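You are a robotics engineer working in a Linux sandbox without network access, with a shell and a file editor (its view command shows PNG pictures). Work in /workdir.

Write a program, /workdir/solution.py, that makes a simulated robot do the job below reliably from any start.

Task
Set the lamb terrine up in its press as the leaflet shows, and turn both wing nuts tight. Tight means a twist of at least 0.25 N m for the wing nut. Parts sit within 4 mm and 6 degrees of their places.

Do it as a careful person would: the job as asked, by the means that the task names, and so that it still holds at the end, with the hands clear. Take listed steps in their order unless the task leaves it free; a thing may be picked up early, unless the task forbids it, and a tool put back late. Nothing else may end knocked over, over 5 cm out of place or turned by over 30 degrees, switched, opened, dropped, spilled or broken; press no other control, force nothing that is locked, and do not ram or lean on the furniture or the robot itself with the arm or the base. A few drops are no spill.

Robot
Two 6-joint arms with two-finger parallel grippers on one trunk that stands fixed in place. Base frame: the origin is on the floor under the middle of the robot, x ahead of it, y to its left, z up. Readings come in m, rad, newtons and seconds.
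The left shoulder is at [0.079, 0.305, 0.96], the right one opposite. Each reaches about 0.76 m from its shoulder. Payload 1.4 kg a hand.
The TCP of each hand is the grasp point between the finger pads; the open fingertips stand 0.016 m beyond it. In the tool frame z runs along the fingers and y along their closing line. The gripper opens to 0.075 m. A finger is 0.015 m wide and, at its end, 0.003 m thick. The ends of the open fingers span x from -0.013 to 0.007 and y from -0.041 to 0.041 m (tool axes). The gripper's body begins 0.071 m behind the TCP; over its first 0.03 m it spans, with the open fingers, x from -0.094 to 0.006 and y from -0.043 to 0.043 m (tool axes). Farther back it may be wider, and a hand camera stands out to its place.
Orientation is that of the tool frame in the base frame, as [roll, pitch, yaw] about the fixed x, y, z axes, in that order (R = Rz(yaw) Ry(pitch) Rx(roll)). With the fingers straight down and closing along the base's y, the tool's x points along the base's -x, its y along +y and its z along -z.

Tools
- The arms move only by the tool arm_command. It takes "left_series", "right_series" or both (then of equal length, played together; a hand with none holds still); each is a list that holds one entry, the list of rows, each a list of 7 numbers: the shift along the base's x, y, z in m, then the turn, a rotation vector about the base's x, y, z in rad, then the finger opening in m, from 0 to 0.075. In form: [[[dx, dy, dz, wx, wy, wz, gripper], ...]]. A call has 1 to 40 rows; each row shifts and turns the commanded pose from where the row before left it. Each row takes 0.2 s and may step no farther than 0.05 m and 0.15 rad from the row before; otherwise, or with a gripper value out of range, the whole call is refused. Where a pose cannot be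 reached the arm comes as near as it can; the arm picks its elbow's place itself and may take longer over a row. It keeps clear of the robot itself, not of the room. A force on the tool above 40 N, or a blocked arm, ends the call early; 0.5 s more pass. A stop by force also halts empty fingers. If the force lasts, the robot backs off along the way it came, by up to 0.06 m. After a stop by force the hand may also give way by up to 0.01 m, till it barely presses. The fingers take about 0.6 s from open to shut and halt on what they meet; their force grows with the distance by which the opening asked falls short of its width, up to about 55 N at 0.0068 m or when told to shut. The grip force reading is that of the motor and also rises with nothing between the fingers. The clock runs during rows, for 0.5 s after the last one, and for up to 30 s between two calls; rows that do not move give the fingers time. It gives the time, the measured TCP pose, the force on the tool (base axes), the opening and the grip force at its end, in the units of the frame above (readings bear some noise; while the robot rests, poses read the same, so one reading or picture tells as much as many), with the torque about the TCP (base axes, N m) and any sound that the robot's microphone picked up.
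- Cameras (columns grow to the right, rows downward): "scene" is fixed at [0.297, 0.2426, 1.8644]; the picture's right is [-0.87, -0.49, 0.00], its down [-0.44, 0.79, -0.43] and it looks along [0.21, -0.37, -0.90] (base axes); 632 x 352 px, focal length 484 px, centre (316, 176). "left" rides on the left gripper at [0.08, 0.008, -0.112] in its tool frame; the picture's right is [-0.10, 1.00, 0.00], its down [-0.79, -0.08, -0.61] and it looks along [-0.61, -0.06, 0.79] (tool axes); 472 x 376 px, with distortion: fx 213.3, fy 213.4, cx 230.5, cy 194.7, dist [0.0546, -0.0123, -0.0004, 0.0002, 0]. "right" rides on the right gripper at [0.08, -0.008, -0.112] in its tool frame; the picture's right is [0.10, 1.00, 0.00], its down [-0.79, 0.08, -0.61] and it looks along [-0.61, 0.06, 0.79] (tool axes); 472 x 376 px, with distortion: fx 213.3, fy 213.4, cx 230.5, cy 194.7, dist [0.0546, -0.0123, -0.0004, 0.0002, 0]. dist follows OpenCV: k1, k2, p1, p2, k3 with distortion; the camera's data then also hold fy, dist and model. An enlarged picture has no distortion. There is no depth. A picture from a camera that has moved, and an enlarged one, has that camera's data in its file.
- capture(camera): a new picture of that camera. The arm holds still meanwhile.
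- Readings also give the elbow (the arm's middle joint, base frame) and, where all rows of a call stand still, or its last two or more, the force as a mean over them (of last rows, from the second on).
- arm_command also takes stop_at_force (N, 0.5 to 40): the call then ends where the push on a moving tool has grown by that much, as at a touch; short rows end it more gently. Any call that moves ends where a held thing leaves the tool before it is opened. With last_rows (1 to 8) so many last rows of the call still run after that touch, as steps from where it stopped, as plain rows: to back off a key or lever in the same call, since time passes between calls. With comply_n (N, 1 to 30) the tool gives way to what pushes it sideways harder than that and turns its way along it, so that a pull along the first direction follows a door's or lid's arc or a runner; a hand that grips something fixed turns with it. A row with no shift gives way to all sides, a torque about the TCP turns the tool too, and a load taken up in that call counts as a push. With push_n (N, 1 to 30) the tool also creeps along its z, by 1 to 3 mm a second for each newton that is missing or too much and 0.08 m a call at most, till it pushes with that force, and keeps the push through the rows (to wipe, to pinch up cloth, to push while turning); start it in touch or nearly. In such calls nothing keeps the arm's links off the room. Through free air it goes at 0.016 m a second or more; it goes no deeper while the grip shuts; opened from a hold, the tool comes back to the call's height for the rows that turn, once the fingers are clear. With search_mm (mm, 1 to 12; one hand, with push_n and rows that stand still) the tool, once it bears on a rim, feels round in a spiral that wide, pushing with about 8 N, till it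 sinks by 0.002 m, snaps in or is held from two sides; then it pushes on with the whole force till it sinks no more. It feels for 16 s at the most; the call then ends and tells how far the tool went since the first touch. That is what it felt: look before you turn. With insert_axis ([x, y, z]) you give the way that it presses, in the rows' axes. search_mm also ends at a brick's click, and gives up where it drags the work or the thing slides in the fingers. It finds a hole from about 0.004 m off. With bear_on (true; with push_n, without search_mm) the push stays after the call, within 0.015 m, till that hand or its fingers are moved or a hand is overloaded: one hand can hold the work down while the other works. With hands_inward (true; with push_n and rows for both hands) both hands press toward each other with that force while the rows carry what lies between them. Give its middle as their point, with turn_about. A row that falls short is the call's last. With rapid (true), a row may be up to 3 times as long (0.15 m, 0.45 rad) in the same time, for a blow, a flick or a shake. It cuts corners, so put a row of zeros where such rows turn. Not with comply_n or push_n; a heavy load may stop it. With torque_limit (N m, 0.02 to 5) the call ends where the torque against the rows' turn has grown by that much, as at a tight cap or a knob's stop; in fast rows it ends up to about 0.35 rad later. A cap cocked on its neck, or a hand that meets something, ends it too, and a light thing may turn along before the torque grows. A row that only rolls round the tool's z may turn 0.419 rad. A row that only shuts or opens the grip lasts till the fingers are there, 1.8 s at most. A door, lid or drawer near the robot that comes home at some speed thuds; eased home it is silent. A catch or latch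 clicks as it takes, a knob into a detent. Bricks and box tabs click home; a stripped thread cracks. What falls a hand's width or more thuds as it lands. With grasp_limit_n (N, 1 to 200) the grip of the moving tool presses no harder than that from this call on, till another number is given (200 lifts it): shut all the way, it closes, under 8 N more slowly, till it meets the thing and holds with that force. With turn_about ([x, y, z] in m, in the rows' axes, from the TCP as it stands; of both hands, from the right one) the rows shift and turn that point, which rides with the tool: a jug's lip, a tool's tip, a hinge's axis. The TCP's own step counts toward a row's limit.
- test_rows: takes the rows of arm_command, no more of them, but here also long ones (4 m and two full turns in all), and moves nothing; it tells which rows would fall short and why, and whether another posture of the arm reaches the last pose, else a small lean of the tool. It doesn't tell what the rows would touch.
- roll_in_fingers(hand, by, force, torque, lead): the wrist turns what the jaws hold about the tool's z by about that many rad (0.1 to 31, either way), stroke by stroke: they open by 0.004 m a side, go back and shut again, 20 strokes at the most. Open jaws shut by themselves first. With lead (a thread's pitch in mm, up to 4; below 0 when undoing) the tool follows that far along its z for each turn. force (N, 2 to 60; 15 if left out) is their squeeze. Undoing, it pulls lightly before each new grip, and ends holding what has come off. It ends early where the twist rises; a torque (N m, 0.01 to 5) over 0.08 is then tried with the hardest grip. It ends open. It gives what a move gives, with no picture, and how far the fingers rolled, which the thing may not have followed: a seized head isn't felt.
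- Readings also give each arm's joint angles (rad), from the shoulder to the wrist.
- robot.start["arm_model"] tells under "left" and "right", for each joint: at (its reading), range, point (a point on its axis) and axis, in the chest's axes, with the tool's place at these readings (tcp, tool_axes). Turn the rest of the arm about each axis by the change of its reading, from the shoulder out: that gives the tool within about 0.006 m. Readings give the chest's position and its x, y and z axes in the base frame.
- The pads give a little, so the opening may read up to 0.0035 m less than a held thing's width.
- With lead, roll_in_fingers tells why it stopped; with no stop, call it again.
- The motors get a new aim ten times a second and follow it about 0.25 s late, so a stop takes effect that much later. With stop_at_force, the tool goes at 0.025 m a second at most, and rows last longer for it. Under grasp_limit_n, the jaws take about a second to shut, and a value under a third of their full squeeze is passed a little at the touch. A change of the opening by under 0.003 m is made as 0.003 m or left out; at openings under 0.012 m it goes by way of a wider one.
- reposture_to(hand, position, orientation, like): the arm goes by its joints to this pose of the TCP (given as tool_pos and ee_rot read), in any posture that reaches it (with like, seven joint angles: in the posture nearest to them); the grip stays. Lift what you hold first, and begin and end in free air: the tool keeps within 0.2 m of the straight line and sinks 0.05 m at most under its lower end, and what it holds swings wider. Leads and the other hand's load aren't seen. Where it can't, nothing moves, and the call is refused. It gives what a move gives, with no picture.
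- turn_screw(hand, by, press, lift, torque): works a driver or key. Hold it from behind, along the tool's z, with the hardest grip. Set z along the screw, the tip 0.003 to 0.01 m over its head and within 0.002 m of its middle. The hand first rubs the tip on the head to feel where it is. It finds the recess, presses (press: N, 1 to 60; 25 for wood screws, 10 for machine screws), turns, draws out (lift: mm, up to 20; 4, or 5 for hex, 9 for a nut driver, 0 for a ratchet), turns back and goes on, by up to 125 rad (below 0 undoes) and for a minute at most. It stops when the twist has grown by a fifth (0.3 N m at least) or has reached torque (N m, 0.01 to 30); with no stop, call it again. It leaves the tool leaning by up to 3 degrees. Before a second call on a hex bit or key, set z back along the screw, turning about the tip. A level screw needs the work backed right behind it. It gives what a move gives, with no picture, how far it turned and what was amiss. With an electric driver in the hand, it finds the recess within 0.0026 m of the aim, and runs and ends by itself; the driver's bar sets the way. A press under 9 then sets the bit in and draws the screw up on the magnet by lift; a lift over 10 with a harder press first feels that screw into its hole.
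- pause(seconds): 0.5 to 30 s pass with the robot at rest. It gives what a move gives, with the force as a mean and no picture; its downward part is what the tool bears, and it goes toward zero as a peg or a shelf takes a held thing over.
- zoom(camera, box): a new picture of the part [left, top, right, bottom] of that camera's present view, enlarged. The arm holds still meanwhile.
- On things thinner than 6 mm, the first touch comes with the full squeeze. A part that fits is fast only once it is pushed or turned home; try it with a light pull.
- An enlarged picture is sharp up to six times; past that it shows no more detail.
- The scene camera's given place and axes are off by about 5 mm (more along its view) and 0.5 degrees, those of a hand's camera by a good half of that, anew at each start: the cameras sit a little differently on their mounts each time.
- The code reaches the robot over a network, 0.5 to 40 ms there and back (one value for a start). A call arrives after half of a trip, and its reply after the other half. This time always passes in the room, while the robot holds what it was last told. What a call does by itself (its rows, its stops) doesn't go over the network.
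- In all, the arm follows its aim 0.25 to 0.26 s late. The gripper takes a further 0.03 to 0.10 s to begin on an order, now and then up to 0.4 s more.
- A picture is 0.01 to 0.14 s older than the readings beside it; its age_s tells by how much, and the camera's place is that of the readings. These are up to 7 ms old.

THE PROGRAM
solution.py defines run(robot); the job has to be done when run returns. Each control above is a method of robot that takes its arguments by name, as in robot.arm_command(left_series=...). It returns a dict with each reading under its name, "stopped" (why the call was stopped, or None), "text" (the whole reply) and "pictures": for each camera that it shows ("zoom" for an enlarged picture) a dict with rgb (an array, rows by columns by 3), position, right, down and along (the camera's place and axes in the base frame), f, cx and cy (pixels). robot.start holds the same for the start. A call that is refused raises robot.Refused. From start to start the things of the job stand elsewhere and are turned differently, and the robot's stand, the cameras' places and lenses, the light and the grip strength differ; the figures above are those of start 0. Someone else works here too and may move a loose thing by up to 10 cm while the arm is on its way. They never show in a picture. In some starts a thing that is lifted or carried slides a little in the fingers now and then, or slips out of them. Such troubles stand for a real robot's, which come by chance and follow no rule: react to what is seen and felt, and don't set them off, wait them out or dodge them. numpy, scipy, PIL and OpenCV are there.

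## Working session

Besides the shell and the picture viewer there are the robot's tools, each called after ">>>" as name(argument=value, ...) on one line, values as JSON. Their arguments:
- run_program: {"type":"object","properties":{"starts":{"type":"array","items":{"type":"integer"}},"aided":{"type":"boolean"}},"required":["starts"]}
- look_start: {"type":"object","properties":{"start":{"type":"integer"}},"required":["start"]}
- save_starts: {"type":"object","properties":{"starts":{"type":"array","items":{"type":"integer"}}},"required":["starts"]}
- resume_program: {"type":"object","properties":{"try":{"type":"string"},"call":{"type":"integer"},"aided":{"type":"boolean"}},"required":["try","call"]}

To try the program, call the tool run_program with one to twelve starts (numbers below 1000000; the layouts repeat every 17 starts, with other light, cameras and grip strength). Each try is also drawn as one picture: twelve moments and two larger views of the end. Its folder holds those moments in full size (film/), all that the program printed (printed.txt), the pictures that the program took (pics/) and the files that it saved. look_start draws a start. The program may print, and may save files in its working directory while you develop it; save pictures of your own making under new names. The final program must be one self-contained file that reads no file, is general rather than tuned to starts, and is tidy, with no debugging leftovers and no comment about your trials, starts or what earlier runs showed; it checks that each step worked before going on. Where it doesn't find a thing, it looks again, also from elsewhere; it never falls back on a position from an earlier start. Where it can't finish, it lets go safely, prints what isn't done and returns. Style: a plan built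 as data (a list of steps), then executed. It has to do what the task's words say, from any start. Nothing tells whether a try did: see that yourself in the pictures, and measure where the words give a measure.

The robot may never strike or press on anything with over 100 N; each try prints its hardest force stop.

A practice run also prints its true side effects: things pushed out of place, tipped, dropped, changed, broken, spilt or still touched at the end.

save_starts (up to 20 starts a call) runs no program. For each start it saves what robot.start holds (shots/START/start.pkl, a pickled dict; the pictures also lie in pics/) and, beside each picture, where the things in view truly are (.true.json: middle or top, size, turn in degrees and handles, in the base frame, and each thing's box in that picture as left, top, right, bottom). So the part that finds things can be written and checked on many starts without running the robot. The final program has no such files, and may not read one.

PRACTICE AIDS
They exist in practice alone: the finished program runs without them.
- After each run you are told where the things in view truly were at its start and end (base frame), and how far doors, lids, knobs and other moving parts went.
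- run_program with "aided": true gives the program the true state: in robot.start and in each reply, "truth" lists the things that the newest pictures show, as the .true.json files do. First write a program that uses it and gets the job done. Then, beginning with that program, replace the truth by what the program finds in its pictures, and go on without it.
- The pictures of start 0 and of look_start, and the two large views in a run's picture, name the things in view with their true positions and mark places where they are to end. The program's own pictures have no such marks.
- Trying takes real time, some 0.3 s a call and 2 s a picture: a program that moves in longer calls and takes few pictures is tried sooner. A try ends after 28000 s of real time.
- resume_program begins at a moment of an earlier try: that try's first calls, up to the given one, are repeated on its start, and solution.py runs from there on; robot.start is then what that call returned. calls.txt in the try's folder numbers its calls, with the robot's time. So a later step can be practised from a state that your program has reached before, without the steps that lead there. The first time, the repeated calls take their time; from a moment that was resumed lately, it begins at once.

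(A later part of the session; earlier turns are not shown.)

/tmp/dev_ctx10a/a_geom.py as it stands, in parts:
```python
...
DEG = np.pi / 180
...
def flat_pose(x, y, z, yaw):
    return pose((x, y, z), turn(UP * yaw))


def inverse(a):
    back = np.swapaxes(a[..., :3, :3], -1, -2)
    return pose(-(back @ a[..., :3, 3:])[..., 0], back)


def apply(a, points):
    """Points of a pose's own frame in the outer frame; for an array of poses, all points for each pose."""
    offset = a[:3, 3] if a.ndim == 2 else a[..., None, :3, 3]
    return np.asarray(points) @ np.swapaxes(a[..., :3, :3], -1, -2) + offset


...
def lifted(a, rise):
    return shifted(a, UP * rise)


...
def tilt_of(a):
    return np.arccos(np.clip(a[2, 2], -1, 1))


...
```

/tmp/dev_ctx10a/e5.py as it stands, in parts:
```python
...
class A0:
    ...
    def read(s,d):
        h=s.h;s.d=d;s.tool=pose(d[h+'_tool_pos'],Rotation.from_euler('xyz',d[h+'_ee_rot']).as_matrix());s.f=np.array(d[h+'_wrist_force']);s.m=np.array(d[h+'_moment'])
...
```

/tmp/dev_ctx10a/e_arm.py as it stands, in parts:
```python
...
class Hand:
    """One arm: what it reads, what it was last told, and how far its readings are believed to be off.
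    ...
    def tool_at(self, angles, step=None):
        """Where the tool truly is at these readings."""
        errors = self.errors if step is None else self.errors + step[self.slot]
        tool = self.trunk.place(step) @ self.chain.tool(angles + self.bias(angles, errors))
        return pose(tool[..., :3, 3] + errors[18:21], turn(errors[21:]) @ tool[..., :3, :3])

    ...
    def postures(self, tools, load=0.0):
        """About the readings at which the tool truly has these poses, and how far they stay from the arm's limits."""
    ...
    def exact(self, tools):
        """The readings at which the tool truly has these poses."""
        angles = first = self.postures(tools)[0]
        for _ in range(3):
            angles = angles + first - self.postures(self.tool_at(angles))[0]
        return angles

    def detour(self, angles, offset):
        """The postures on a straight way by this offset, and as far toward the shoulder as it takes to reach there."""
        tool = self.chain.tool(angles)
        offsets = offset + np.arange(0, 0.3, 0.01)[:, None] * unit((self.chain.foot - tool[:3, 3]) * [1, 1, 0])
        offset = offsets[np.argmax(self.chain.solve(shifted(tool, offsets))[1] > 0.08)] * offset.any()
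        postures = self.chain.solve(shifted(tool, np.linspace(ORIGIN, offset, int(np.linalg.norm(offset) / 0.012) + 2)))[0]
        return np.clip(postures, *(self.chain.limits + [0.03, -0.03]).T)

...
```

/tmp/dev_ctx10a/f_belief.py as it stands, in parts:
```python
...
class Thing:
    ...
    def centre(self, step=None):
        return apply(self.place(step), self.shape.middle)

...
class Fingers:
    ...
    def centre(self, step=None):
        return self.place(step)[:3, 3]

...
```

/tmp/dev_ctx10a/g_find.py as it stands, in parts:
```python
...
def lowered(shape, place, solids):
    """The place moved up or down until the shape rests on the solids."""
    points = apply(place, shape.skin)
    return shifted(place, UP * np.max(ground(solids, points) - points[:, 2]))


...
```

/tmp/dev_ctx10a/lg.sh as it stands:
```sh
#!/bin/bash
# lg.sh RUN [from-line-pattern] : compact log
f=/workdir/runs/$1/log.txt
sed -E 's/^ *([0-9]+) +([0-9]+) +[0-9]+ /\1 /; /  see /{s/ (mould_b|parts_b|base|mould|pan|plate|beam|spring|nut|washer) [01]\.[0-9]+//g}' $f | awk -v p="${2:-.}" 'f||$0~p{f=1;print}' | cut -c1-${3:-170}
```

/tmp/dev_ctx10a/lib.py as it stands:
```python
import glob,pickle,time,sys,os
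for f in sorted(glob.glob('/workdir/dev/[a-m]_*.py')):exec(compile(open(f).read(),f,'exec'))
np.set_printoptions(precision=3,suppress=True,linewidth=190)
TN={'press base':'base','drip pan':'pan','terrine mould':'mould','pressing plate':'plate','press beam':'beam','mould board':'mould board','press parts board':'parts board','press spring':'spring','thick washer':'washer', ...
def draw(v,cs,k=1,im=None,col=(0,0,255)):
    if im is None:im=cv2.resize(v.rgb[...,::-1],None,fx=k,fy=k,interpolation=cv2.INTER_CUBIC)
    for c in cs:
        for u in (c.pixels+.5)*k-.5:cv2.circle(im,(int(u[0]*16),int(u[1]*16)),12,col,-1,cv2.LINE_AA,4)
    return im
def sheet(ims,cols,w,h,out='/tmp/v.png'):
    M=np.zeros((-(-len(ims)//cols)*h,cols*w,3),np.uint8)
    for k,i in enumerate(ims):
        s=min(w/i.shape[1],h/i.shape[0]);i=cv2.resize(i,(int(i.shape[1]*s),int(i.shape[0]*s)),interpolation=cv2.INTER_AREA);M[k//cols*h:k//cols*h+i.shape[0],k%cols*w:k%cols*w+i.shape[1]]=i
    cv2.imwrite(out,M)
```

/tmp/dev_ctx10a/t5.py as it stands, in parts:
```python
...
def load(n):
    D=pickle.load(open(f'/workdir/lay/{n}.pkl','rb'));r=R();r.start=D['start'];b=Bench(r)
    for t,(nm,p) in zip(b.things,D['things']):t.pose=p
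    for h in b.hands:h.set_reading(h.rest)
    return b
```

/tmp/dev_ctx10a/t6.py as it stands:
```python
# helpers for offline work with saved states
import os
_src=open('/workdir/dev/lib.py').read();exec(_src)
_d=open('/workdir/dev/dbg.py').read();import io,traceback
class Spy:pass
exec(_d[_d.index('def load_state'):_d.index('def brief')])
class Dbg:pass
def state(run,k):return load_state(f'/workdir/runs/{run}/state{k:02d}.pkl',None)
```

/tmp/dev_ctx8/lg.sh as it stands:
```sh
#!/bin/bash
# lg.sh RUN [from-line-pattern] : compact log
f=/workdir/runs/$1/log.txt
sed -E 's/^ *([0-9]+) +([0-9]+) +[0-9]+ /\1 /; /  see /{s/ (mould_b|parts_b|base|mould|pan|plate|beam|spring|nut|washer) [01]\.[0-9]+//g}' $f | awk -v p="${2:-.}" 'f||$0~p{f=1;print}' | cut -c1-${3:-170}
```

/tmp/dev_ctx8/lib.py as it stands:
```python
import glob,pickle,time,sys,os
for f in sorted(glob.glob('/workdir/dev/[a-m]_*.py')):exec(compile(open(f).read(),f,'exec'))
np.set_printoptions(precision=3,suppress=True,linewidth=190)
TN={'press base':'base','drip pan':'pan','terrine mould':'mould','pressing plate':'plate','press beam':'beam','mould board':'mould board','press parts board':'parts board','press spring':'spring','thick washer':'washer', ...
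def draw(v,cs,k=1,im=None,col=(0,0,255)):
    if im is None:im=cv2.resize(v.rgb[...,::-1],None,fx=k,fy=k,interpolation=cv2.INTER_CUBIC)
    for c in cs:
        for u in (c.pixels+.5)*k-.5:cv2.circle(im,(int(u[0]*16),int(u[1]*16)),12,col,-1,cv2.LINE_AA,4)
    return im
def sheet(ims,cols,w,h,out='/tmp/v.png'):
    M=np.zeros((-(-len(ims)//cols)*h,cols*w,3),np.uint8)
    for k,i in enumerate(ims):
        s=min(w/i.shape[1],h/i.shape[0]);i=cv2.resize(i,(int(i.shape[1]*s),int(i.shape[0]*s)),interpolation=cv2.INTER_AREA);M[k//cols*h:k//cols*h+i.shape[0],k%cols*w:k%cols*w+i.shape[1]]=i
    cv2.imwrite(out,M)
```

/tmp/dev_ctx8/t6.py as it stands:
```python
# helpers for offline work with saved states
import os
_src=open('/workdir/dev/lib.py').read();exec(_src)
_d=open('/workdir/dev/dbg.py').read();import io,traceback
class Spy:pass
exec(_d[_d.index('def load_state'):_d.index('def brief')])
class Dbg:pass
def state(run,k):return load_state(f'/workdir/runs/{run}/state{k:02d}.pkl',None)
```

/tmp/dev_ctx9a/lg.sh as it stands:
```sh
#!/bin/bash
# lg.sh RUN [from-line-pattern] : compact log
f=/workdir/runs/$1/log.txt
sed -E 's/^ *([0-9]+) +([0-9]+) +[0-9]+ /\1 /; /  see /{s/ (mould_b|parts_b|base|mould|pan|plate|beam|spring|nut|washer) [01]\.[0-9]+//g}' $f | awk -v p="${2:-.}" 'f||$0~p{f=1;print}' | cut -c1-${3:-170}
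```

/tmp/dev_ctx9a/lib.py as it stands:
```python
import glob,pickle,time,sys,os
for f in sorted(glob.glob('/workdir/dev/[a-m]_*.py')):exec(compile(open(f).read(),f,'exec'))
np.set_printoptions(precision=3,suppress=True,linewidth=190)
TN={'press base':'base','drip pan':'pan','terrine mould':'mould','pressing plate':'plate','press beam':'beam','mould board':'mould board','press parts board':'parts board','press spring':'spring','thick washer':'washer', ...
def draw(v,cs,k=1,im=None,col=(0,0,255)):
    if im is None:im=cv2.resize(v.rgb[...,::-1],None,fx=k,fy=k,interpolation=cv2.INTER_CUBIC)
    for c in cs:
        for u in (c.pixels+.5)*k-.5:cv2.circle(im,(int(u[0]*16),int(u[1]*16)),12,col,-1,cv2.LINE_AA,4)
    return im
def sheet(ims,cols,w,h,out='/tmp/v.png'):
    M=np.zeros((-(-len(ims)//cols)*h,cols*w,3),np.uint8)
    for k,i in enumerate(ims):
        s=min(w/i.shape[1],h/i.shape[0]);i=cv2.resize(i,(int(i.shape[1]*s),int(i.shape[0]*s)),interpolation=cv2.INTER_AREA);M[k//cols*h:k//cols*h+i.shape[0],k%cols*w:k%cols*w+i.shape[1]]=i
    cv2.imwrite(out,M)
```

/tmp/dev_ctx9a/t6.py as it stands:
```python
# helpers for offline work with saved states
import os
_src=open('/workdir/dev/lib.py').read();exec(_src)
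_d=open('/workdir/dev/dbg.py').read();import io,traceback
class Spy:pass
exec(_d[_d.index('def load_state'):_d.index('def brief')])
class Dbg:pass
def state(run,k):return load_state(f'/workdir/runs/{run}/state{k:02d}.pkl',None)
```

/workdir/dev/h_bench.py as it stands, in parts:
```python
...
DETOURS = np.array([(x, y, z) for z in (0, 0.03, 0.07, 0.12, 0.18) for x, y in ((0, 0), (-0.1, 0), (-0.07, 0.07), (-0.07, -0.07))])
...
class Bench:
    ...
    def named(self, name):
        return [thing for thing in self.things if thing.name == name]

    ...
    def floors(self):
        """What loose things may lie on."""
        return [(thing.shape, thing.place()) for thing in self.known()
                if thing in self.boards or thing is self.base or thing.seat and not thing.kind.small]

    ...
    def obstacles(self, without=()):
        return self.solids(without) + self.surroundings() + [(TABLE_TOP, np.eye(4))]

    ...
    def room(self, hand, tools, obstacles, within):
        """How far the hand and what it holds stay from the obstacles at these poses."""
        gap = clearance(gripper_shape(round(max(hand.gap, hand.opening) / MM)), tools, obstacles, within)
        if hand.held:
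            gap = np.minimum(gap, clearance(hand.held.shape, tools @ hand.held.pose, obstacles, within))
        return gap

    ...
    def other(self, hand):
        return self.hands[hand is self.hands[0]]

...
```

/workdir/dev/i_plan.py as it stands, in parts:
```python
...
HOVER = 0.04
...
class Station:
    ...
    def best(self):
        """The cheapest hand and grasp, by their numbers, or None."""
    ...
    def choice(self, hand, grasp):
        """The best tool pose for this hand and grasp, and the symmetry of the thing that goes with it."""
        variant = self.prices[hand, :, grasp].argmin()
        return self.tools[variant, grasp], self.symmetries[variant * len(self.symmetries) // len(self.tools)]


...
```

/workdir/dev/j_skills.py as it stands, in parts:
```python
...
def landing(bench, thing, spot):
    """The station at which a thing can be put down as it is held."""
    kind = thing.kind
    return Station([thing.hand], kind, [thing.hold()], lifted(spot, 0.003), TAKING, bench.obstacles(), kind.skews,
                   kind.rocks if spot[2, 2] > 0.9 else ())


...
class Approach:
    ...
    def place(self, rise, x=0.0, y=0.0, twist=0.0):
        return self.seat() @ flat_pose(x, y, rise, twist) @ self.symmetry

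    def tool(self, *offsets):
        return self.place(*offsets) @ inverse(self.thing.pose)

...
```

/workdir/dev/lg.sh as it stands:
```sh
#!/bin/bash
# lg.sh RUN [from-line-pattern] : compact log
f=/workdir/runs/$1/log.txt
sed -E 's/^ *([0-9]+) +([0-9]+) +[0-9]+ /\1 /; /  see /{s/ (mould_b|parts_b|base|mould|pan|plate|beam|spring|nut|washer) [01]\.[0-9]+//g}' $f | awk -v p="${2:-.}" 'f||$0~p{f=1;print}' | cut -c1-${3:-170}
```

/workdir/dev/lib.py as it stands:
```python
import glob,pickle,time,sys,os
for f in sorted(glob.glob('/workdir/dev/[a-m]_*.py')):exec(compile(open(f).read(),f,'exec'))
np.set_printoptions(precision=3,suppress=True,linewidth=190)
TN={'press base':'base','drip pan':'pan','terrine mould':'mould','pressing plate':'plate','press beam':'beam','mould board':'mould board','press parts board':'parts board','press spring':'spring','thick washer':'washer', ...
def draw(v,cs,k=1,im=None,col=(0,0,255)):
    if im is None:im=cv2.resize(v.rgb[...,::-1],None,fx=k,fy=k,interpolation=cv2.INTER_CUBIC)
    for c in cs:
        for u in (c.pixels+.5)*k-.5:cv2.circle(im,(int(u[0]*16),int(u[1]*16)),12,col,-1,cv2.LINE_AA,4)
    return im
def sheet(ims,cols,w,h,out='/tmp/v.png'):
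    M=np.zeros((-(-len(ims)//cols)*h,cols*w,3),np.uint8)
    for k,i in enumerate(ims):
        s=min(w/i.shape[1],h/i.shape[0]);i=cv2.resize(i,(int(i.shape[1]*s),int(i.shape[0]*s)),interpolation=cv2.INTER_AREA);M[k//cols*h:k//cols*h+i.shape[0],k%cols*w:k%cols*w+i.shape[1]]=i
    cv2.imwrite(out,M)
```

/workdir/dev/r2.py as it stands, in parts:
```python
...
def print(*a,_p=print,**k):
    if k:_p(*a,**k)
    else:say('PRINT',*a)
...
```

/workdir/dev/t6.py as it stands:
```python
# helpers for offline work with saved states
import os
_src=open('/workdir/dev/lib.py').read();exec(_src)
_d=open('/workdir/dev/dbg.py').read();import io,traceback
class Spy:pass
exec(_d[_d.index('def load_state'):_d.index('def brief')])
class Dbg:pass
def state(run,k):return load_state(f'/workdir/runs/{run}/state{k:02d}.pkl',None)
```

View /tmp/v.png

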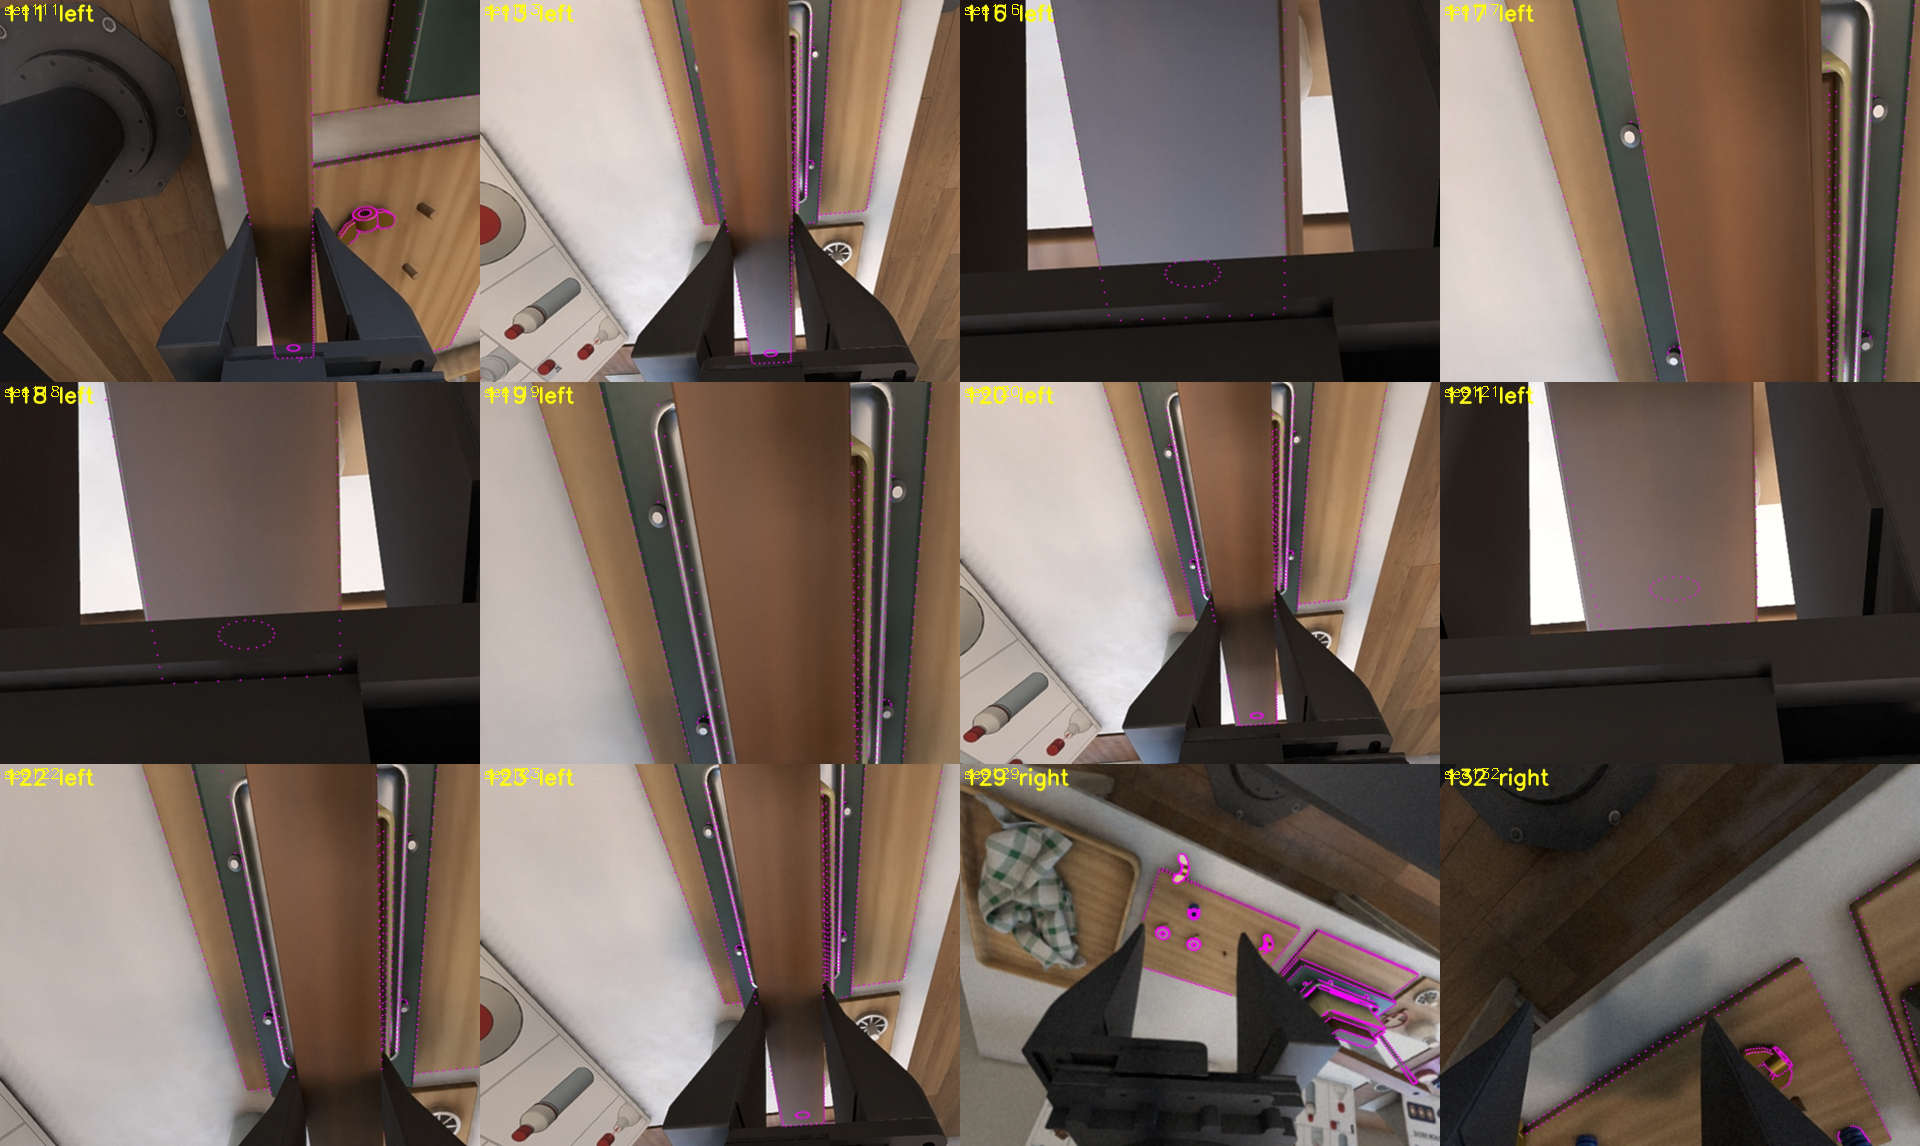

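```bash
cd /workdir/dev; ./lg.sh 025_start11 "STEP lay the beam" 200 | grep -v "settle" | awk '/first spring/{exit}1' | head -110
```

```text
415 STEP lay the beam over the posts False
415   misfit beam 347.7
415 take beam
415 route beam
415    -> right lean 40 w30 [582 -142 758 t140 y87] to [573 -5 740 t0 y90]
419   see 107 right f256 z1.8 *beam 0.63(5 -6 -0|0/0)
421   see 108 right f517 z1.7 *beam 0.90(5 -6 -0|0/0)
424   see 109 right f495 z2.3 *beam 0.91(4 -6 -0|0/0)
429   shut [29.2]
431   see 110 right f221 z2.9 *beam 0.64(5 -16 2|4/3)
431 set_down beam [573 -5 740 t0 y90]
431 PRINT lay the beam over the posts: there is no clear way for the hand
431 STATE 7 call 431
431 STEP lay the beam over the posts 1
431 free left
432 free right
433   shut [29.2]
433 put_aside beam
435   see 111 right f221 z1.8 *beam 0.40(6 -17 1|6/5)
436   see 112 right f221 z1.4 *beam 0.38(6 -18 1|6/5)
436 set_down beam [586 -130 740 t0 y90]
438 RESYNC right [ -3. -29.  40. -17.   1.  -6.] moved [ 0. -1.  4. -4. -0. -1.] 
441   see 113 right f221 z2.8 *beam 0.51(5 -17 0|6/5)
446   bear -0.1 dz [0.8]
446 let_go right
449   see 114 right f250 z2.4 *beam 0.49(5 -15 -0|1/0)
452   see 115 right f292 z1.2 *beam 0.72(7 17 -0|0/0)
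466   see 116 scene f1446 z4.1
466   see 117 scene f1446 z2.9
466   misfit beam 333.4
466 take beam
466 route beam
466    -> right lean 30 w30 [586 -152 758 t150 y87] to [573 -5 740 t0 y90]
469   see 118 right f309 z1.0 *beam 0.65(5 -6 -0|0/0)
471   see 119 right f502 z0.9 *beam 0.92(5 -6 -0|0/0)
475   see 120 right f456 z1.2 *beam 0.88(5 -6 -0|0/0)
477   shut [29.2]
479   see 121 right f245 z1.1 *beam 0.88(6 -5 1|1/1)
479 set_down beam [573 -5 740 t0 y90]
481 RESYNC right [  3. -22.  53. -30.  -8. -11.] moved [-3. -3.  6. -3.  2. -1.] 
483   see 122 right f246 z3.5 *beam 0.82(7 -6 1|5/5)
488   bear -0.1 dz [-0.97]
488 let_go right
491   see 123 right f286 z2.8 *beam 0.77(6 -1 -0|1/0)
491 take beam
491 route beam
491    -> left lean 40 w30 [574 38 756 t140 y90] to [432 178 850 t2 y91]
496   see 124 left f405 z3.1 *beam 0.63(6 -2 0|0/0)
498   see 125 left f550 z2.8 *beam 0.81(6 -2 0|0/0)
501   see 126 left f494 z2.8 *beam 0.79(6 -2 0|0/0)
502   shut [29.2]
504   see 127 left f367 z2.9 *beam 0.56(6 -1 1|3/3)
504 insert beam 0
507   see 128 left f276 z2.9 *base 0.77(6 -5 -0|2/2)
508   see 129 left f364 z2.2 *beam 0.62(6 0 2|3/2)
510   see 130 left f533 z2.3 *beam 0.45(6 -0 1|3/2)
511   see 131 left f1278 z0.6 *beam 0.95(6 -0 1|3/2)
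517   see 132 left f538 z1.4 *beam 0.52(6 -0 1|3/2)
518   see 133 left f1276 z0.4 *beam 0.94(6 -1 1|3/2)
534   rub True 6 61.1(-1,-1) 60.8(-2,-2) 61.3(-4,-1) 61.1(2,-1) 61.1(-4,-2) 61.1(3,1) 53.0(3,-0)
534   feel_in True 26 64.0(-0,1) 63.5(0,1) 62.4(-0,-1) 61.3(-2,-1) 61.1(-1,-1) 61.1(-1,-1) 61.1(-1,-1) 60.8(-2,-2) 61.3(-4,-1) 61.1(2,-1) 61.1(-4,-2) 61.1(3,1) 53.0(3,-0) 53.0(3,-0)
535   see 134 left f494 z1.8 *beam 0.46(6 -1 1|2/2)
536   see 135 left f1293 z0.5 *beam 0.95(6 -1 1|2/2)
547   slide_down True 12 52.6(3,-0) 45.9(5,-1) 43.2(5,-0) 40.0(5,-1) 35.6(6,-1) 32.2(5,-1) 27.3(6,-0) 22.6(6,-1) 18.3(6,-0) 14.9(6,-2) 10.4(5,-1) 5.7(5,-1)
548   slide_down True 2 5.7(5,-1) 2.0(5,-2)
549   bear -0.1 dz [0.07]
549 let_go left
552   see 136 left f396 z3.0 *beam 0.72(6 -1 3|3/2)
552   misfit beam 4.6
552 PRINT lay the beam over the posts: the beam doesn't sit in its place
552 STATE 8 call 552
552 STEP lay the beam over the posts 2
552 free left
553 free right
567   see 137 scene f1446 z3.5
567   see 138 scene f1446 z3.1
567   misfit beam 4.4
567 inspect beam
570   see 139 left f340 z2.4 *beam 0.48(7 -1 3|3/2)
573   see 140 left f325 z1.5 *beam 0.64(6 11 0|0/2)
573   misfit beam 16.0
573 take beam
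573 route beam
573    -> left lean 0 w30 [432 195 869 t180 y91] to [432 177 850 t3 y91]
576   see 141 left f313 z3.3 *beam 0.45(6 10 0|0/2)
579   see 142 left f295 z2.3 *beam 0.77(6 -5 0|1/2)
579 route beam
579    -> left lean 1 w30 [432 178 869 t179 y91] to [432 177 850 t3 y91]
582   see 143 left f315 z2.5 *beam 0.75(6 -5 0|1/2)
584   see 144 left f559 z1.5 *beam 0.77(6 -5 -0|1/2)
587   see 145 left f492 z2.2 *beam 0.88(6 -5 -0|1/2)
590   shut [29.6]
592   see 146 left f274 z3.9 *beam 0.65(5 -6 -0|1/1)
592 insert beam 0
594   see 147 left f324 z3.8 *base 0.81(6 -5 -0|3/2)
595   see 148 left f275 z3.6 *beam 0.63(4 -6 -2|2/3)
597   see 149 left f567 z3.7 *beam 0.92(5 -7 -1|2/4)
598   see 150 left f1123 z1.2 *beam 0.44(5 -6 -1|2/4)
601   see 151 left f573 z2.7 *beam 0.94(5 -4 0|3/4)
602   see 152 left f1265 z0.5 *beam 0.45(5 -4 0|3/4)
617   feel_in True 27 65.4(-0,1) 66.0(-1,-0) 65.3(-1,-1) 63.6(-0,-0) 62.9(1,-0) 61.2(1,1) 61.1(1,1) 59.7(0,1) 58.9(0,0) 57.4(0,0) 56.5(0,0) 55.8(0,-0) 54.3(-0,-0) 52.4(-0,-1)
618   see 153 left f573 z2.1 *beam 0.94(6 -4 0|3/4)
619   see 154 left f1280 z0.3 *beam 0.41(6 -4 0|3/4)
630   slide_down True 12 52.9(1,-0) 49.8(2,-1) 44.6(2,-1) 41.4(1,-0) 37.1(2,-1) 33.6(2,-0) 29.8(2,-1) 25.8(2,-1) 20.3(1,-1) 16.8(1,-1) 12.3(1,-1) 7.6(1,-1)
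632   slide_down True 3 7.6(1,-1) 3.6(1,-1) 1.5(1,-1)
633   bear -0.1 dz [0.26]
633 let_go left
636   see 155 left f308 z2.4 *beam 0.76(6 -3 1|3/2)
636   misfit beam 1.3
636 STATE 9 call 636
```

```bash
cd /workdir/runs; for f in 02[125]*/log.txt; do awk -v f=${f%/*} '/   -> (left|right)/{r=$5" "$7" "$8" "$12} /shut/{g=$NF;w=1;next} w&&/see.*\*(pan|mould|plate|beam)/{match($0,/\*[a-z]+ [0-9.]+\([^)]*\)/);print f,r,g,substr($0,RSTART,RLENGTH);w=0} /see/{w=0}' $f; done | awk '{split($0,a,"|");split(a[2],b,/[\/)]/); d=b[1]-b[2]; if(d<0)d=-d; print d,$0}' | sort -k8,8 -k1,1n | awk '{k=$8; n[k]++; if($1>=3)print; else g[k]=g[k]" "$7} END{for(k in g)print k,g[k]}' | cut -c1-420
```

```text
5 025_start16 left 15 w30 t165 [29.3] *beam 0.59(4 -13 7|2/7)
12 025_start16 left 15 w30 t165 [31.9] *beam 0.69(3 4 -0|16/28)
12 025_start9 right 40 w23 t140 [22.9] *plate 0.35(-0 -1 16|14/2)
*beam  [29.5] [29.3] [29.3] [29.4] [29.3] [29.5] [29.3] [29.3] [29.4] [29.3] [29.6] [29.2] [29.2] [29.4] [29.4] [29.2] [29.2] [29.3] [29.3]
*plate  [23.4] [23.4] [23.5] [23.2] [23.3] [23.4] [23.4] [23.4] [23.5] [23.5] [23.4] [23.5] [23.2] [23.3] [23.4] [23.4] [23.5] [23.5] [23.3] [23.4] [23.2] [23.2] [23.3] [23.4] [23.7] [23.3] [23.4] [23.4] [23.2] [23.3]
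*pan  [2.3] [2.3] [2.2] [2.3] [2.0] [2.2] [2.3] [2.3] [2.2] [2.0] [2.4] [2.3] [2.3] [2.3] [2.0] [2.1] [2.3] [2.3] [2.1] [2.1] [2.2] [2.1] [2.0] [2.1] [2.1]
*mould  [57.8] [57.8] [57.7] [57.7] [57.9] [59.6] [58.4] [57.7] [57.7] [58.0] [57.7] [57.7] [58.8] [57.7] [57.7] [57.7] [57.8] [57.8] [57.7] [57.7] [57.7] [58.9] [57.9] [59.4] [59.9]
```

```bash
cd /workdir/dev; ./lg.sh 025_start9 "park plate" 200 | head -36; echo; ./lg.sh 025_start11 "inspect" 200 | head -48
```

```text
102 park plate [700 -220 730 t0 y0]
102 take plate
102 route plate
102    -> right lean 40 w23 [492 62 772 t140 y179] to [700 -220 730 t0 y0]
106   see 26 right f488 z3.0 *plate 0.81(-3 -2 0|0/0)
108   see 27 right f513 z2.7 *plate 0.81(-3 -2 0|0/0)
110   settle -2.5 1.2 3.9 a0.4 > 2x > 0.2 1.5 0.4 a0.3
112   see 28 right f471 z1.4 *plate 0.73(-3 -2 0|0/0)
115   settle -0.2 -1.2 -0.1 a0.4 > 3x > -0.5 0.4 -1.6 a0.1
116   shut [23.2]
118   see 29 right f475 z1.0 *plate 0.23(1 -2 23|2/1)
119   see 30 right f377 z2.1 *plate 0.30(-1 -1 15|16/1)
119 PRINT stand the base within reach: the plate doesn't show in the fingers
119 STATE 1 call 119
119 STEP stand the base within reach 1
119 free left
120 free right
121   shut [22.9]
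121 put_aside plate
123   see 31 right f481 z1.8 *plate 0.35(-0 -1 16|14/2)
124   see 32 right f402 z2.1 *plate 0.38(-0 -1 11|13/2)
124 set_down plate [436 131 740 t0 y68]
126   settle 2.4 0.9 6.2 a0.6 > 1x > -0.2 -0.1 0.4 a0.3
127   see 33 right f522 z0.6 *plate 0.21(-4 1 11|0/13)
128   see 34 right f392 z2.9 *plate 0.72(-3 1 1|12/13)
130   settle 1.4 -3.1 -1.0 a0.4 > 1x > 1.0 -0.3 0.1 a0.3
132   bear -0.1 dz [1.01]
132 let_go right
135   see 35 right f468 z2.1 *plate 0.84(-4 0 -1|1/0)
148   see 36 scene f1551 z2.4
148   see 37 scene f1551 z1.8
148 inspect spring
151   see 38 right f1279 z1.2 *spring 0.93(-4 -2 1|90/90)
156   see 39 left f1279 z2.1 *spring 0.64(-4 -2 1|90/90)
158   see 40 left f1233 z1.7 *spring 0.69(-3 -1 1|90/90)
158   crossing [array([ 1.  ,  0.08, -0.  ]), array([ 0.99, -0.13, -0.  ])] rays 85 [1.   0.01 0.06]

49 inspect spring
52   see 13 left f865 z1.7 *spring 0.28(18 -1 -3|89/0)
54   see 14 left f920 z2.1 *spring 1.00(8 -7 1|90/90)
58   see 15 right f961 z1.6 *spring 0.57(7 -6 1|90/90)
60   see 16 right f1075 z0.8 *spring 0.65(-9 -12 4|69/90)
60   crossing [array([-0.66,  0.75,  0.  ]), array([-0.8 , -0.48,  0.35])] rays 75 None
65 RESYNC left [ -1.  -6.  19. -18.   2.  -5.] moved [ 0.  1.  3. -3.  0.  1.] 
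67   see 17 left f1123 z2.5 *spring 0.07(-9 -12 4|69/90)
69   see 18 left f1299 z2.3 *spring 0.68(7 -5 -0|90/90)
69   crossing [array([-0.8 , -0.48,  0.35]), array([-0.63,  0.77,  0.  ])] rays 47 None
74   see 19 right f1280 z1.1 *spring 0.61(7 -5 -0|90/90)
76   see 20 right f1087 z1.2 *spring 0.65(-3 -12 4|71/90)
76   crossing [array([-0.63,  0.77,  0.  ]), array([-0.92, -0.19,  0.33])] rays 46 None
76 PRINT stand the base within reach: the spring isn't where it was
76 STATE 1 call 76
76 STEP stand the base within reach 1
76 free left
77 free right
90   see 21 scene f1446 z2.4
90   see 22 scene f1446 z2.0
92   see 23 left f228 z1.9
102   see 24 left f685 z2.5
102   see 25 left f685 z2.0
103 inspect spring
106   see 26 right f1279 z2.5 *spring 0.11(18 -11 -4|90/0)
108   see 27 right f983 z2.0 *spring 0.62(8 -2 -0|0/0)
112   see 28 left f1099 z2.3 *spring 0.82(6 -6 0|0/0)
113   crossing [array([ 0., -0.,  1.]), array([0., 0., 1.])] rays 94 [-0.01  0.    1.  ]
113 choose_site
113    -> site [432 175 740 t0 y91] [('mould', '[435 -156 740 t0 y68]'), ('plate', '[585 82 740 t0 y0]')]
113 park mould [435 -156 740 t0 y68]
113 take mould
113 route mould
113    -> right lean 40 w58 [414 195 792 t140 y-107] to [435 -156 740 t0 y68]
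117   see 29 right f405 z1.9 *mould 0.85(6 -3 0|0/0)
119   see 30 right f512 z1.1 *mould 0.81(6 -3 0|0/0)
120   settle 2.4 -2.3 0.9 a0.2 > 1x > 0.9 1.1 1.8 a0.3
122   see 31 right f451 z0.5 *mould 0.81(6 -3 0|0/0)
126   settle 0.4 1.6 2.6 a0.5 > 4x > -0.9 -0.1 0.2 a0.1
127   shut [57.7]
129   see 32 right f359 z0.5 *mould 0.84(6 -4 1|2/2)
129 set_down mould [435 -156 740 t0 y68]
130   settle -1.0 -2.4 0.8 a0.7 > 0x > -1.0 -2.4 0.8 a0.7
131   see 33 right f360 z1.6 *mould 0.84(3 -5 -0|1/0)
133   settle -0.2 -2.9 0.5 a0.9 > 1x > -0.1 -0.1 -0.4 a0.4
135   bear -0.1 dz [0.49]
135 let_go right
138   see 34 right f403 z2.8 *mould 0.80(3 -5 0|1/0)
```

```bash
cd /workdir/dev; export OMP_NUM_THREADS=1 OPENBLAS_NUM_THREADS=1; cat > t8.py <<'E'
exec(open('/workdir/dev/lib.py').read())
ims=[]
for f in ('025_start16/look113','025_start11/look110','025_start11/look127'):
    D=pickle.load(open(f'/workdir/runs/{f}.pkl','rb'));im=cv2.imdecode(D['png'],1)[...,::-1].copy();im=(255*(im/255.)**.55).astype(np.uint8)
    im=cv2.resize(im,None,fx=3,fy=3,interpolation=cv2.INTER_CUBIC)
    for x,col in ((.006,(0,0,255)),(.012,(0,255,0))):
        P=apply(D['tool'],np.array([(x,y,-.071) for y in np.arange(-.05,.051,.005)]));uv=(P[:,:2]/P[:,2:]*D['f']+D['centre']+.5)*3
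        for u in uv:cv2.circle(im,tuple(int(v) for v in u),4,col,-1)
    ims.append(im[im.shape[0]//2:])
sheet(ims,2,900,360)
E
python t8.py
```

```text
(no output)
```

View /tmp/v.png

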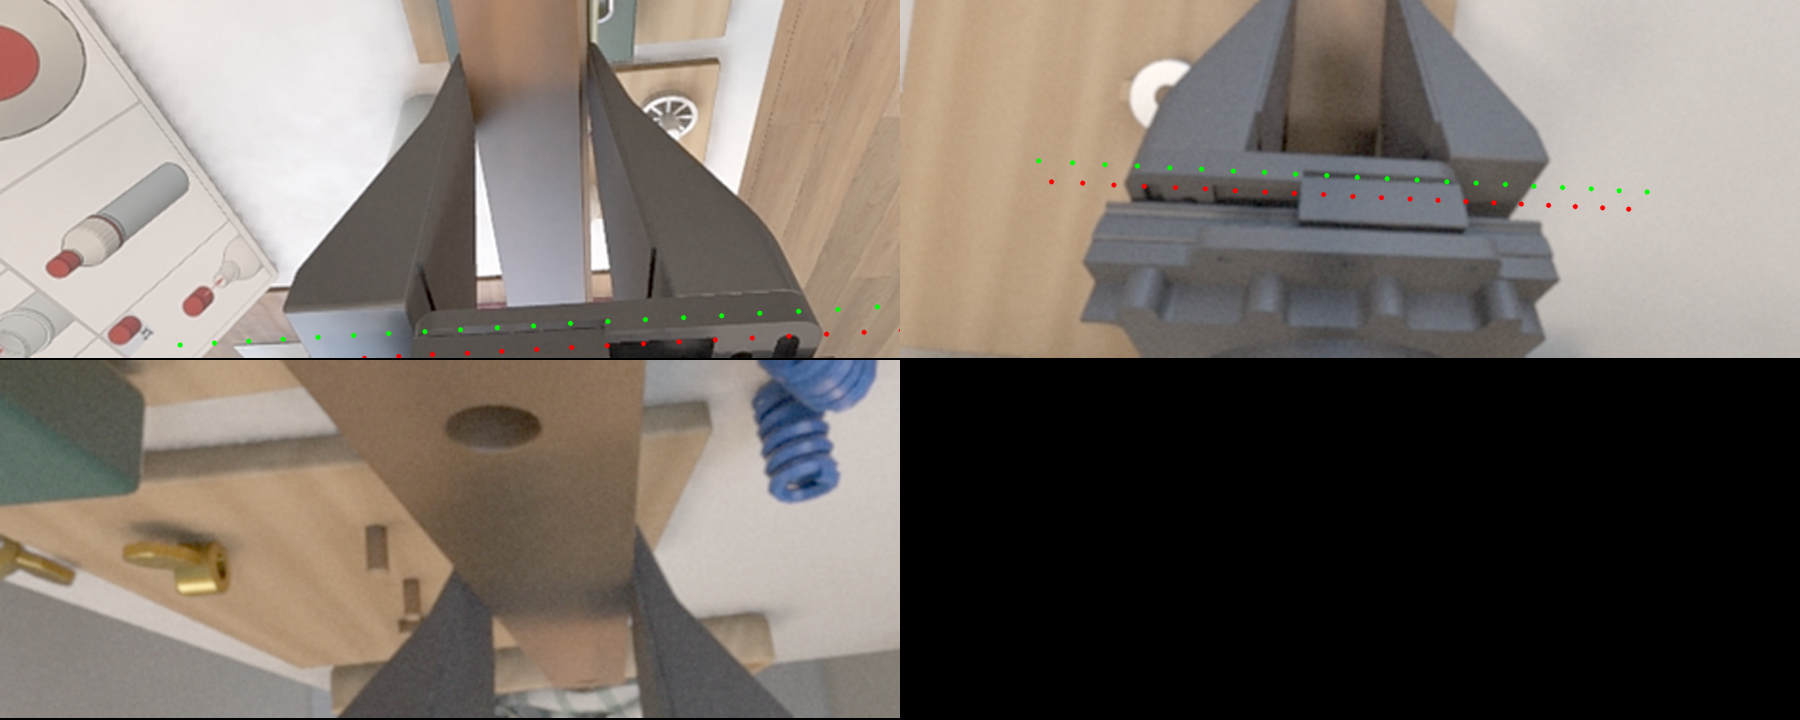

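```bash
cd /workdir/dev; export OMP_NUM_THREADS=1 OPENBLAS_NUM_THREADS=1; cat ../runs/02[125]*/log.txt | grep -oE "\*base [0-9.]+" | awk '{print $2}' | sort -n | head -24 | tr '\n' ' '; echo; python - <<'E'
import json
for n in range(17):
    T={t['name']:t for t in json.load(open(f'/workdir/shots/{n}/pics/000_scene.true.json'))['things']}
    b=T.get('press base');print(n,b and (b['centre'][:2],b['yaw']),end='; ')
E
cat > t8.py <<'E'
exec(open('/workdir/dev/t6.py').read())
b=state('025_start11',7)[0];beam=b.named('beam')[0];h=beam.hand
spot=flat_pose(.573,-.005,.74,np.pi/2);st=landing(b,beam,spot);tool,sym=st.choice(0,0) if st.best() else (None,None)
goal=lifted(lowered(beam.shape,tool@beam.pose,b.floors()),HOVER)@inverse(beam.pose)
print(h.place()[:3,3],goal[:3,3],np.degrees(h.angles),np.degrees(h.exact(goal)),h.postures(goal)[1],beam.centre(),tilt_of(beam.place())/DEG)
obs=b.obstacles();o=b.other(h);print('other',o.place()[:3,3])
for T in (h.place(),goal):print([(t.name,round(b.room(h,T[None],[(t.shape,t.place())],.05)[0]*1e3)) for t in b.things if t is not beam and b.room(h,T[None],[(t.shape,t.place())],.05)[0]<.05])
for off in DETOURS[::2]:
    out=''
    for e in (h.angles,h.exact(goal)):
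        w=h.detour(e,off);T=h.tool_at(w);out+=' | %s %.0f'%(((T[-1,:3,3]-T[0,:3,3])*1e3).round(),b.room(h,T,obs,.025).min()*1e3)
    print(off,out)
E
python t8.py
```

```text
0.22 0.24 0.30 0.35 0.39 0.40 0.42 0.43 0.43 0.45 0.46 0.46 0.47 0.48 0.48 0.48 0.48 0.49 0.49 0.49 0.50 0.50 0.51 0.51 
0 ([0.739, -0.085], -97.0); 1 ([0.621, -0.027], -89.0); 2 ([0.625, -0.158], -93.0); 3 ([0.571, -0.006], -86.0); 4 ([0.639, -0.208], 90.0); 5 ([0.568, -0.168], -90.0); 6 ([0.742, -0.032], -93.0); 7 ([0.684, 0.059], -88.0); 8 ([0.635, 0.047], -92.0); 9 ([0.752, 0.087], -91.0); 10 ([0.64, -0.028], -92.0); 11 ([0.743, 0.072], 86.0); 12 ([0.582, 0.051], 94.0); 13 ([0.63, 0.08], 97.0); 14 ([0.684, 0.163], -81.0); 15 ([0.674, -0.13], -95.0); 16 ([0.627, 0.118], -88.0); [ 0.571 -0.129  0.766] [ 0.573 -0.011  0.803] [  3.947  76.009 -42.325 -33.947  41.18  -95.314] [  17.377   71.843  -44.113  -40.597   35.849 -111.407] 0.09779080358553377 [ 0.57  -0.123  0.751] 4.3854257895353586
other [0.09  0.517 1.   ]
[('mould board', 34), ('parts board', -4), ('spring', 44), ('spring', 44), ('washer', 19), ('washer', 10)]
[('mould board', 40), ('parts board', 35), ('spring', 41), ('spring', 40), ('washer', 35)]
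[0. 0. 0.]  | [0. 0. 0.] -4 | [0. 0. 0.] 25
[-0.07  0.07  0.  ]  | [-70.  71.   1.] -9 | [-75.  71.   0.] -2
[0.   0.   0.03]  | [-0.  0. 30.] -4 | [-0.  0. 30.] 25
[-0.07  0.07  0.03]  | [-70.  71.  31.] -4 | [-75.  71.  30.] 11
[0.   0.   0.07]  | [-0.  0. 70.] -4 | [-9. -5. 70.] 25
[-0.07  0.07  0.07]  | [-70.  71.  71.] -4 | [-75.  71.  70.] 19
[0.   0.   0.12]  | [-10.  -3. 120.] -4 | [-18.  -9. 120.] 25
[-0.07  0.07  0.12]  | [-70.  72. 121.] -4 | [-75.  72. 120.] 25
[0.   0.   0.18]  | [-29.  -9. 180.] -4 | [-35. -19. 180.] 25
[-0.07  0.07  0.18]  | [-70.  72. 181.] -4 | [-75.  72. 180.] 25
```

```bash
cd /workdir/dev; export OMP_NUM_THREADS=1 OPENBLAS_NUM_THREADS=1; grep -E "^ *(42[0-9]|43[0-9]) " ../runs/025_start11/log.txt | grep -E "settle|RESYNC|TEXT" | cut -c1-200; grep -E "^(42[89]|43[0-4])\b" ../runs/025_start11/calls.txt | cut -c1-200; cat > t8.py <<'E'
exec(open('/workdir/dev/t6.py').read())
b=state('025_start11',7)[0];M=pickle.load(open('/workdir/runs/025_start11/moves.pkl','rb'));c=b.hands[1].chain
for m in M:
    if 419<m['n']<437 and m['h']=='right':print(m['n'],m['rows'],(c.tool(m['aim'])[:3,3]*1e3).round(),(c.tool(m['q'])[:3,3]*1e3).round(),((m['aim']-m['q'])*1e3).round(),np.round(m['f']),round(m['gap']*1e3))
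print('big lags:')
for d in sorted(glob.glob('/workdir/runs/02[25]_*')):
    M=pickle.load(open(d+'/moves.pkl','rb'))
    print(d[-11:],[(m['n'],m['rows'],int(np.abs(m['aim']-m['q']+m['tau']/Hand.STIFFNESS).argmax()),round(float(np.abs(m['aim']-m['q']+m['tau']/Hand.STIFFNESS).max()),2)) for m in M if np.abs(m['aim']-m['q']+m['tau']/Hand.STIFFNESS).max()>.075 and m['n']<(1330 if '11' in d else 1240)][:14])
E
python t8.py
```

```text
 422   595  1079   settle 3.8 -0.1 4.6 a0.6 > 1x > 1.2 0.4 -0.9 a0.1
 428   600  1093   settle 4.4 -7.1 9.3 a0.9 > 4x > 3.6 -2.8 7.2 a0.8
 438   611  1118 RESYNC right [ -3. -29.  40. -17.   1.  -6.] moved [ 0. -1.  4. -4. -0. -1.] 
428 599.9 s arm_command
429 601.0 s arm_command
430 603.2 s arm_command
431 603.2 s zoom
432 604.8 s arm_command
433 605.7 s arm_command
434 607.1 s arm_command
420 3 [ 578. -146.  770.] [ 582. -146.  775.] [ 2. -1. 19. -6. -3. -4.] [ 0. -1.  1.] 46
422 2 [ 575. -145.  767.] [ 579. -145.  770.] [  0. -13.  40. -20.  -4.  -5.] [-1. -0.  1.] 46
423 3 [ 575. -135.  754.] [ 583. -143.  768.] [ 15.   6.  41. -40.  -2.  -6.] [-2. -2.  4.] 45
425 3 [ 571. -130.  747.] [ 584. -138.  767.] [ 18.  24.  30. -21.  -4.   4.] [-6. -2.  8.] 46
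426 2 [ 567. -127.  741.] [ 584. -138.  766.] [ 21.  32.  40. -27.   3.   5.] [-4. -2.  8.] 45
427 2 [ 563. -125.  735.] [ 583. -138.  766.] [ 25.  38.  55. -43.   8.   2.] [-1. -4. 10.] 45
428 2 [ 559. -123.  729.] [ 582. -138.  766.] [ 29.  48.  61. -48.  12.  -0.] [-7. -3. 13.] 45
429 2 [ 559. -123.  729.] [ 583. -134.  764.] [ 22.  47.  53. -27.  10.   2.] [ 3. -3. 11.] 29
430 8 [ 569. -120.  780.] [ 567. -122.  767.] [  1. -38.  33. -18.  15.  -4.] [-1. -0. -2.] 29
433 2 [ 569. -120.  780.] [ 567. -122.  767.] [  1. -38.  34. -19.  15.  -4.] [-0.  1. -2.] 29
434 4 [ 552. -109.  784.] [ 554. -111.  773.] [  1. -37.  41. -13.  13.  -4.] [ 2.  0. -2.] 29
big lags:
022_start12 []
022_start13 [(667, 31, 5, 0.24), (669, 4, 5, 0.1), (671, 3, 5, 0.11), (672, 2, 5, 0.11), (673, 2, 5, 0.1), (674, 2, 5, 0.1), (675, 3, 5, 0.09), (677, 2, 5, 0.1), (678, 2, 5, 0.09), (679, 2, 5, 0.09), (680, 2, 5, 0.1), (681, 2, 5, 0.09), (683, 2, 5, 0.09), (684, 5, 5, 0.1)]
/022_start2 []
/022_start7 [(909, 45, 2, 0.09)]
/022_start8 []
/025_start0 []
025_start11 []
025_start16 [(635, 40, 5, 1.72), (637, 26, 5, 1.72), (639, 26, 5, 1.72), (641, 26, 5, 1.72), (646, 2, 5, 1.72), (647, 41, 5, 0.89), (649, 27, 0, 0.76), (650, 20, 0, 0.74), (651, 20, 0, 0.74), (655, 2, 0, 0.73), (656, 36, 0, 1.67)]
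/025_start6 []
/025_start9 []
```

```bash
cd /workdir/dev; ./lg.sh 025_start9 "STEP set the mould" 150 | head -28 | grep -v settle; echo; ./lg.sh 025_start11 "park plate" 150 | head -24| grep -v settle; grep -h "left the tool" ../runs/0*/log.txt | grep -c STOPPED; grep "PRINT.*left the" ../runs/0*/log.txt | cut -c1-110
```

```text
275 STEP set the mould in the pan False
275   misfit mould 251.3
275 take mould
275 route mould
275    -> left lean 10 w58 [424 -96 795 t170 y-113] to [440 180 770 t0 y87]
279 RESYNC left [ -3.  13. -22.  15.   2.  -2.] moved [-0. -0. -4.  1.  2. -1.] 
281   see 70 left f420 z2.2 *mould 0.85(-5 -2 0|0/0)
283   see 71 left f556 z1.2 *mould 0.97(-5 -2 0|0/0)
286   see 72 left f522 z0.7 *mould 0.96(-5 -2 0|0/0)
287   shut [57.7]
288 STOPPED stopped in row 10 (left hand): the held thing left the tool; the commanded pose is now the measured one
288 TEXT ['stopped in row 10 (left hand): the held thing left the tool; the commanded pose is now the measured one']
288 PRINT set the mould in the pan: a move was stopped: stopped in row 10 (left hand): the held thing left the tool; the commanded pose is now the mea
288 STATE 4 call 288
288 STEP set the mould in the pan 1
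288 free left
289   shut [0.0]
290 free right
303   see 73 scene f1551 z2.5
303   see 74 scene f1551 z2.0
303   misfit mould 260.2
303 take mould
303 route mould
303    -> left lean 5 w58 [432 -82 794 t175 y-111] to [440 181 770 t0 y87]
306 RESYNC left [ -1.  18. -18.   4.   1.   5.] moved [ 1. -3.  4. -3.  1.  1.] 
308   see 75 left f376 z2.0 *mould 0.91(-5 -2 -0|0/0)

138 park plate [585 82 740 t0 y0]
138 take plate
138 route plate
138    -> left lean 30 w23 [508 70 773 t150 y-179] to [585 82 740 t0 y0]
142   see 35 left f423 z2.9 *plate 0.82(5 -5 0|0/0)
144   see 36 left f552 z2.4 *plate 0.84(5 -5 0|0/0)
148   see 37 left f499 z2.6 *plate 0.79(5 -5 0|0/0)
152   shut [23.3]
154   see 38 left f366 z2.8 *plate 0.86(5 -5 1|0/0)
154 set_down plate [585 82 740 t0 y0]
155 STOPPED stopped in row 6 (left hand): the held thing left the tool; the commanded pose is now the measured one
155 TEXT ['stopped in row 6 (left hand): the held thing left the tool; the commanded pose is now the measured one']
155 PRINT stand the base within reach: a move was stopped: stopped in row 6 (left hand): the held thing left the tool; the commanded pose is now the m
155 STATE 2 call 155
155 STEP stand the base within reach 2
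155 free left
156   shut [0.0]
157 free right
170   see 39 scene f1446 z1.8
170   see 40 scene f1446 z1.6
170 choose_site
170    -> site [432 175 740 t0 y91] [('plate', '[585 82 740 t0 y0]')]
7
../runs/018_start1/log.txt: 421   600  1032 PRINT set the mould in the pan: a move was stopped: stopped in row
../runs/022_start8/log.txt: 860  1156  1829 PRINT run the wing nuts down: a move was stopped: stopped in row 3
../runs/022_start8/log.txt: 977  1395  2361 PRINT run the wing nuts down: a move was stopped: stopped in row 3
../runs/025_start11/log.txt: 155   279   470 PRINT stand the base within reach: a move was stopped: stopped in
../runs/025_start9/log.txt: 288   429   788 PRINT set the mould in the pan: a move was stopped: stopped in row
```

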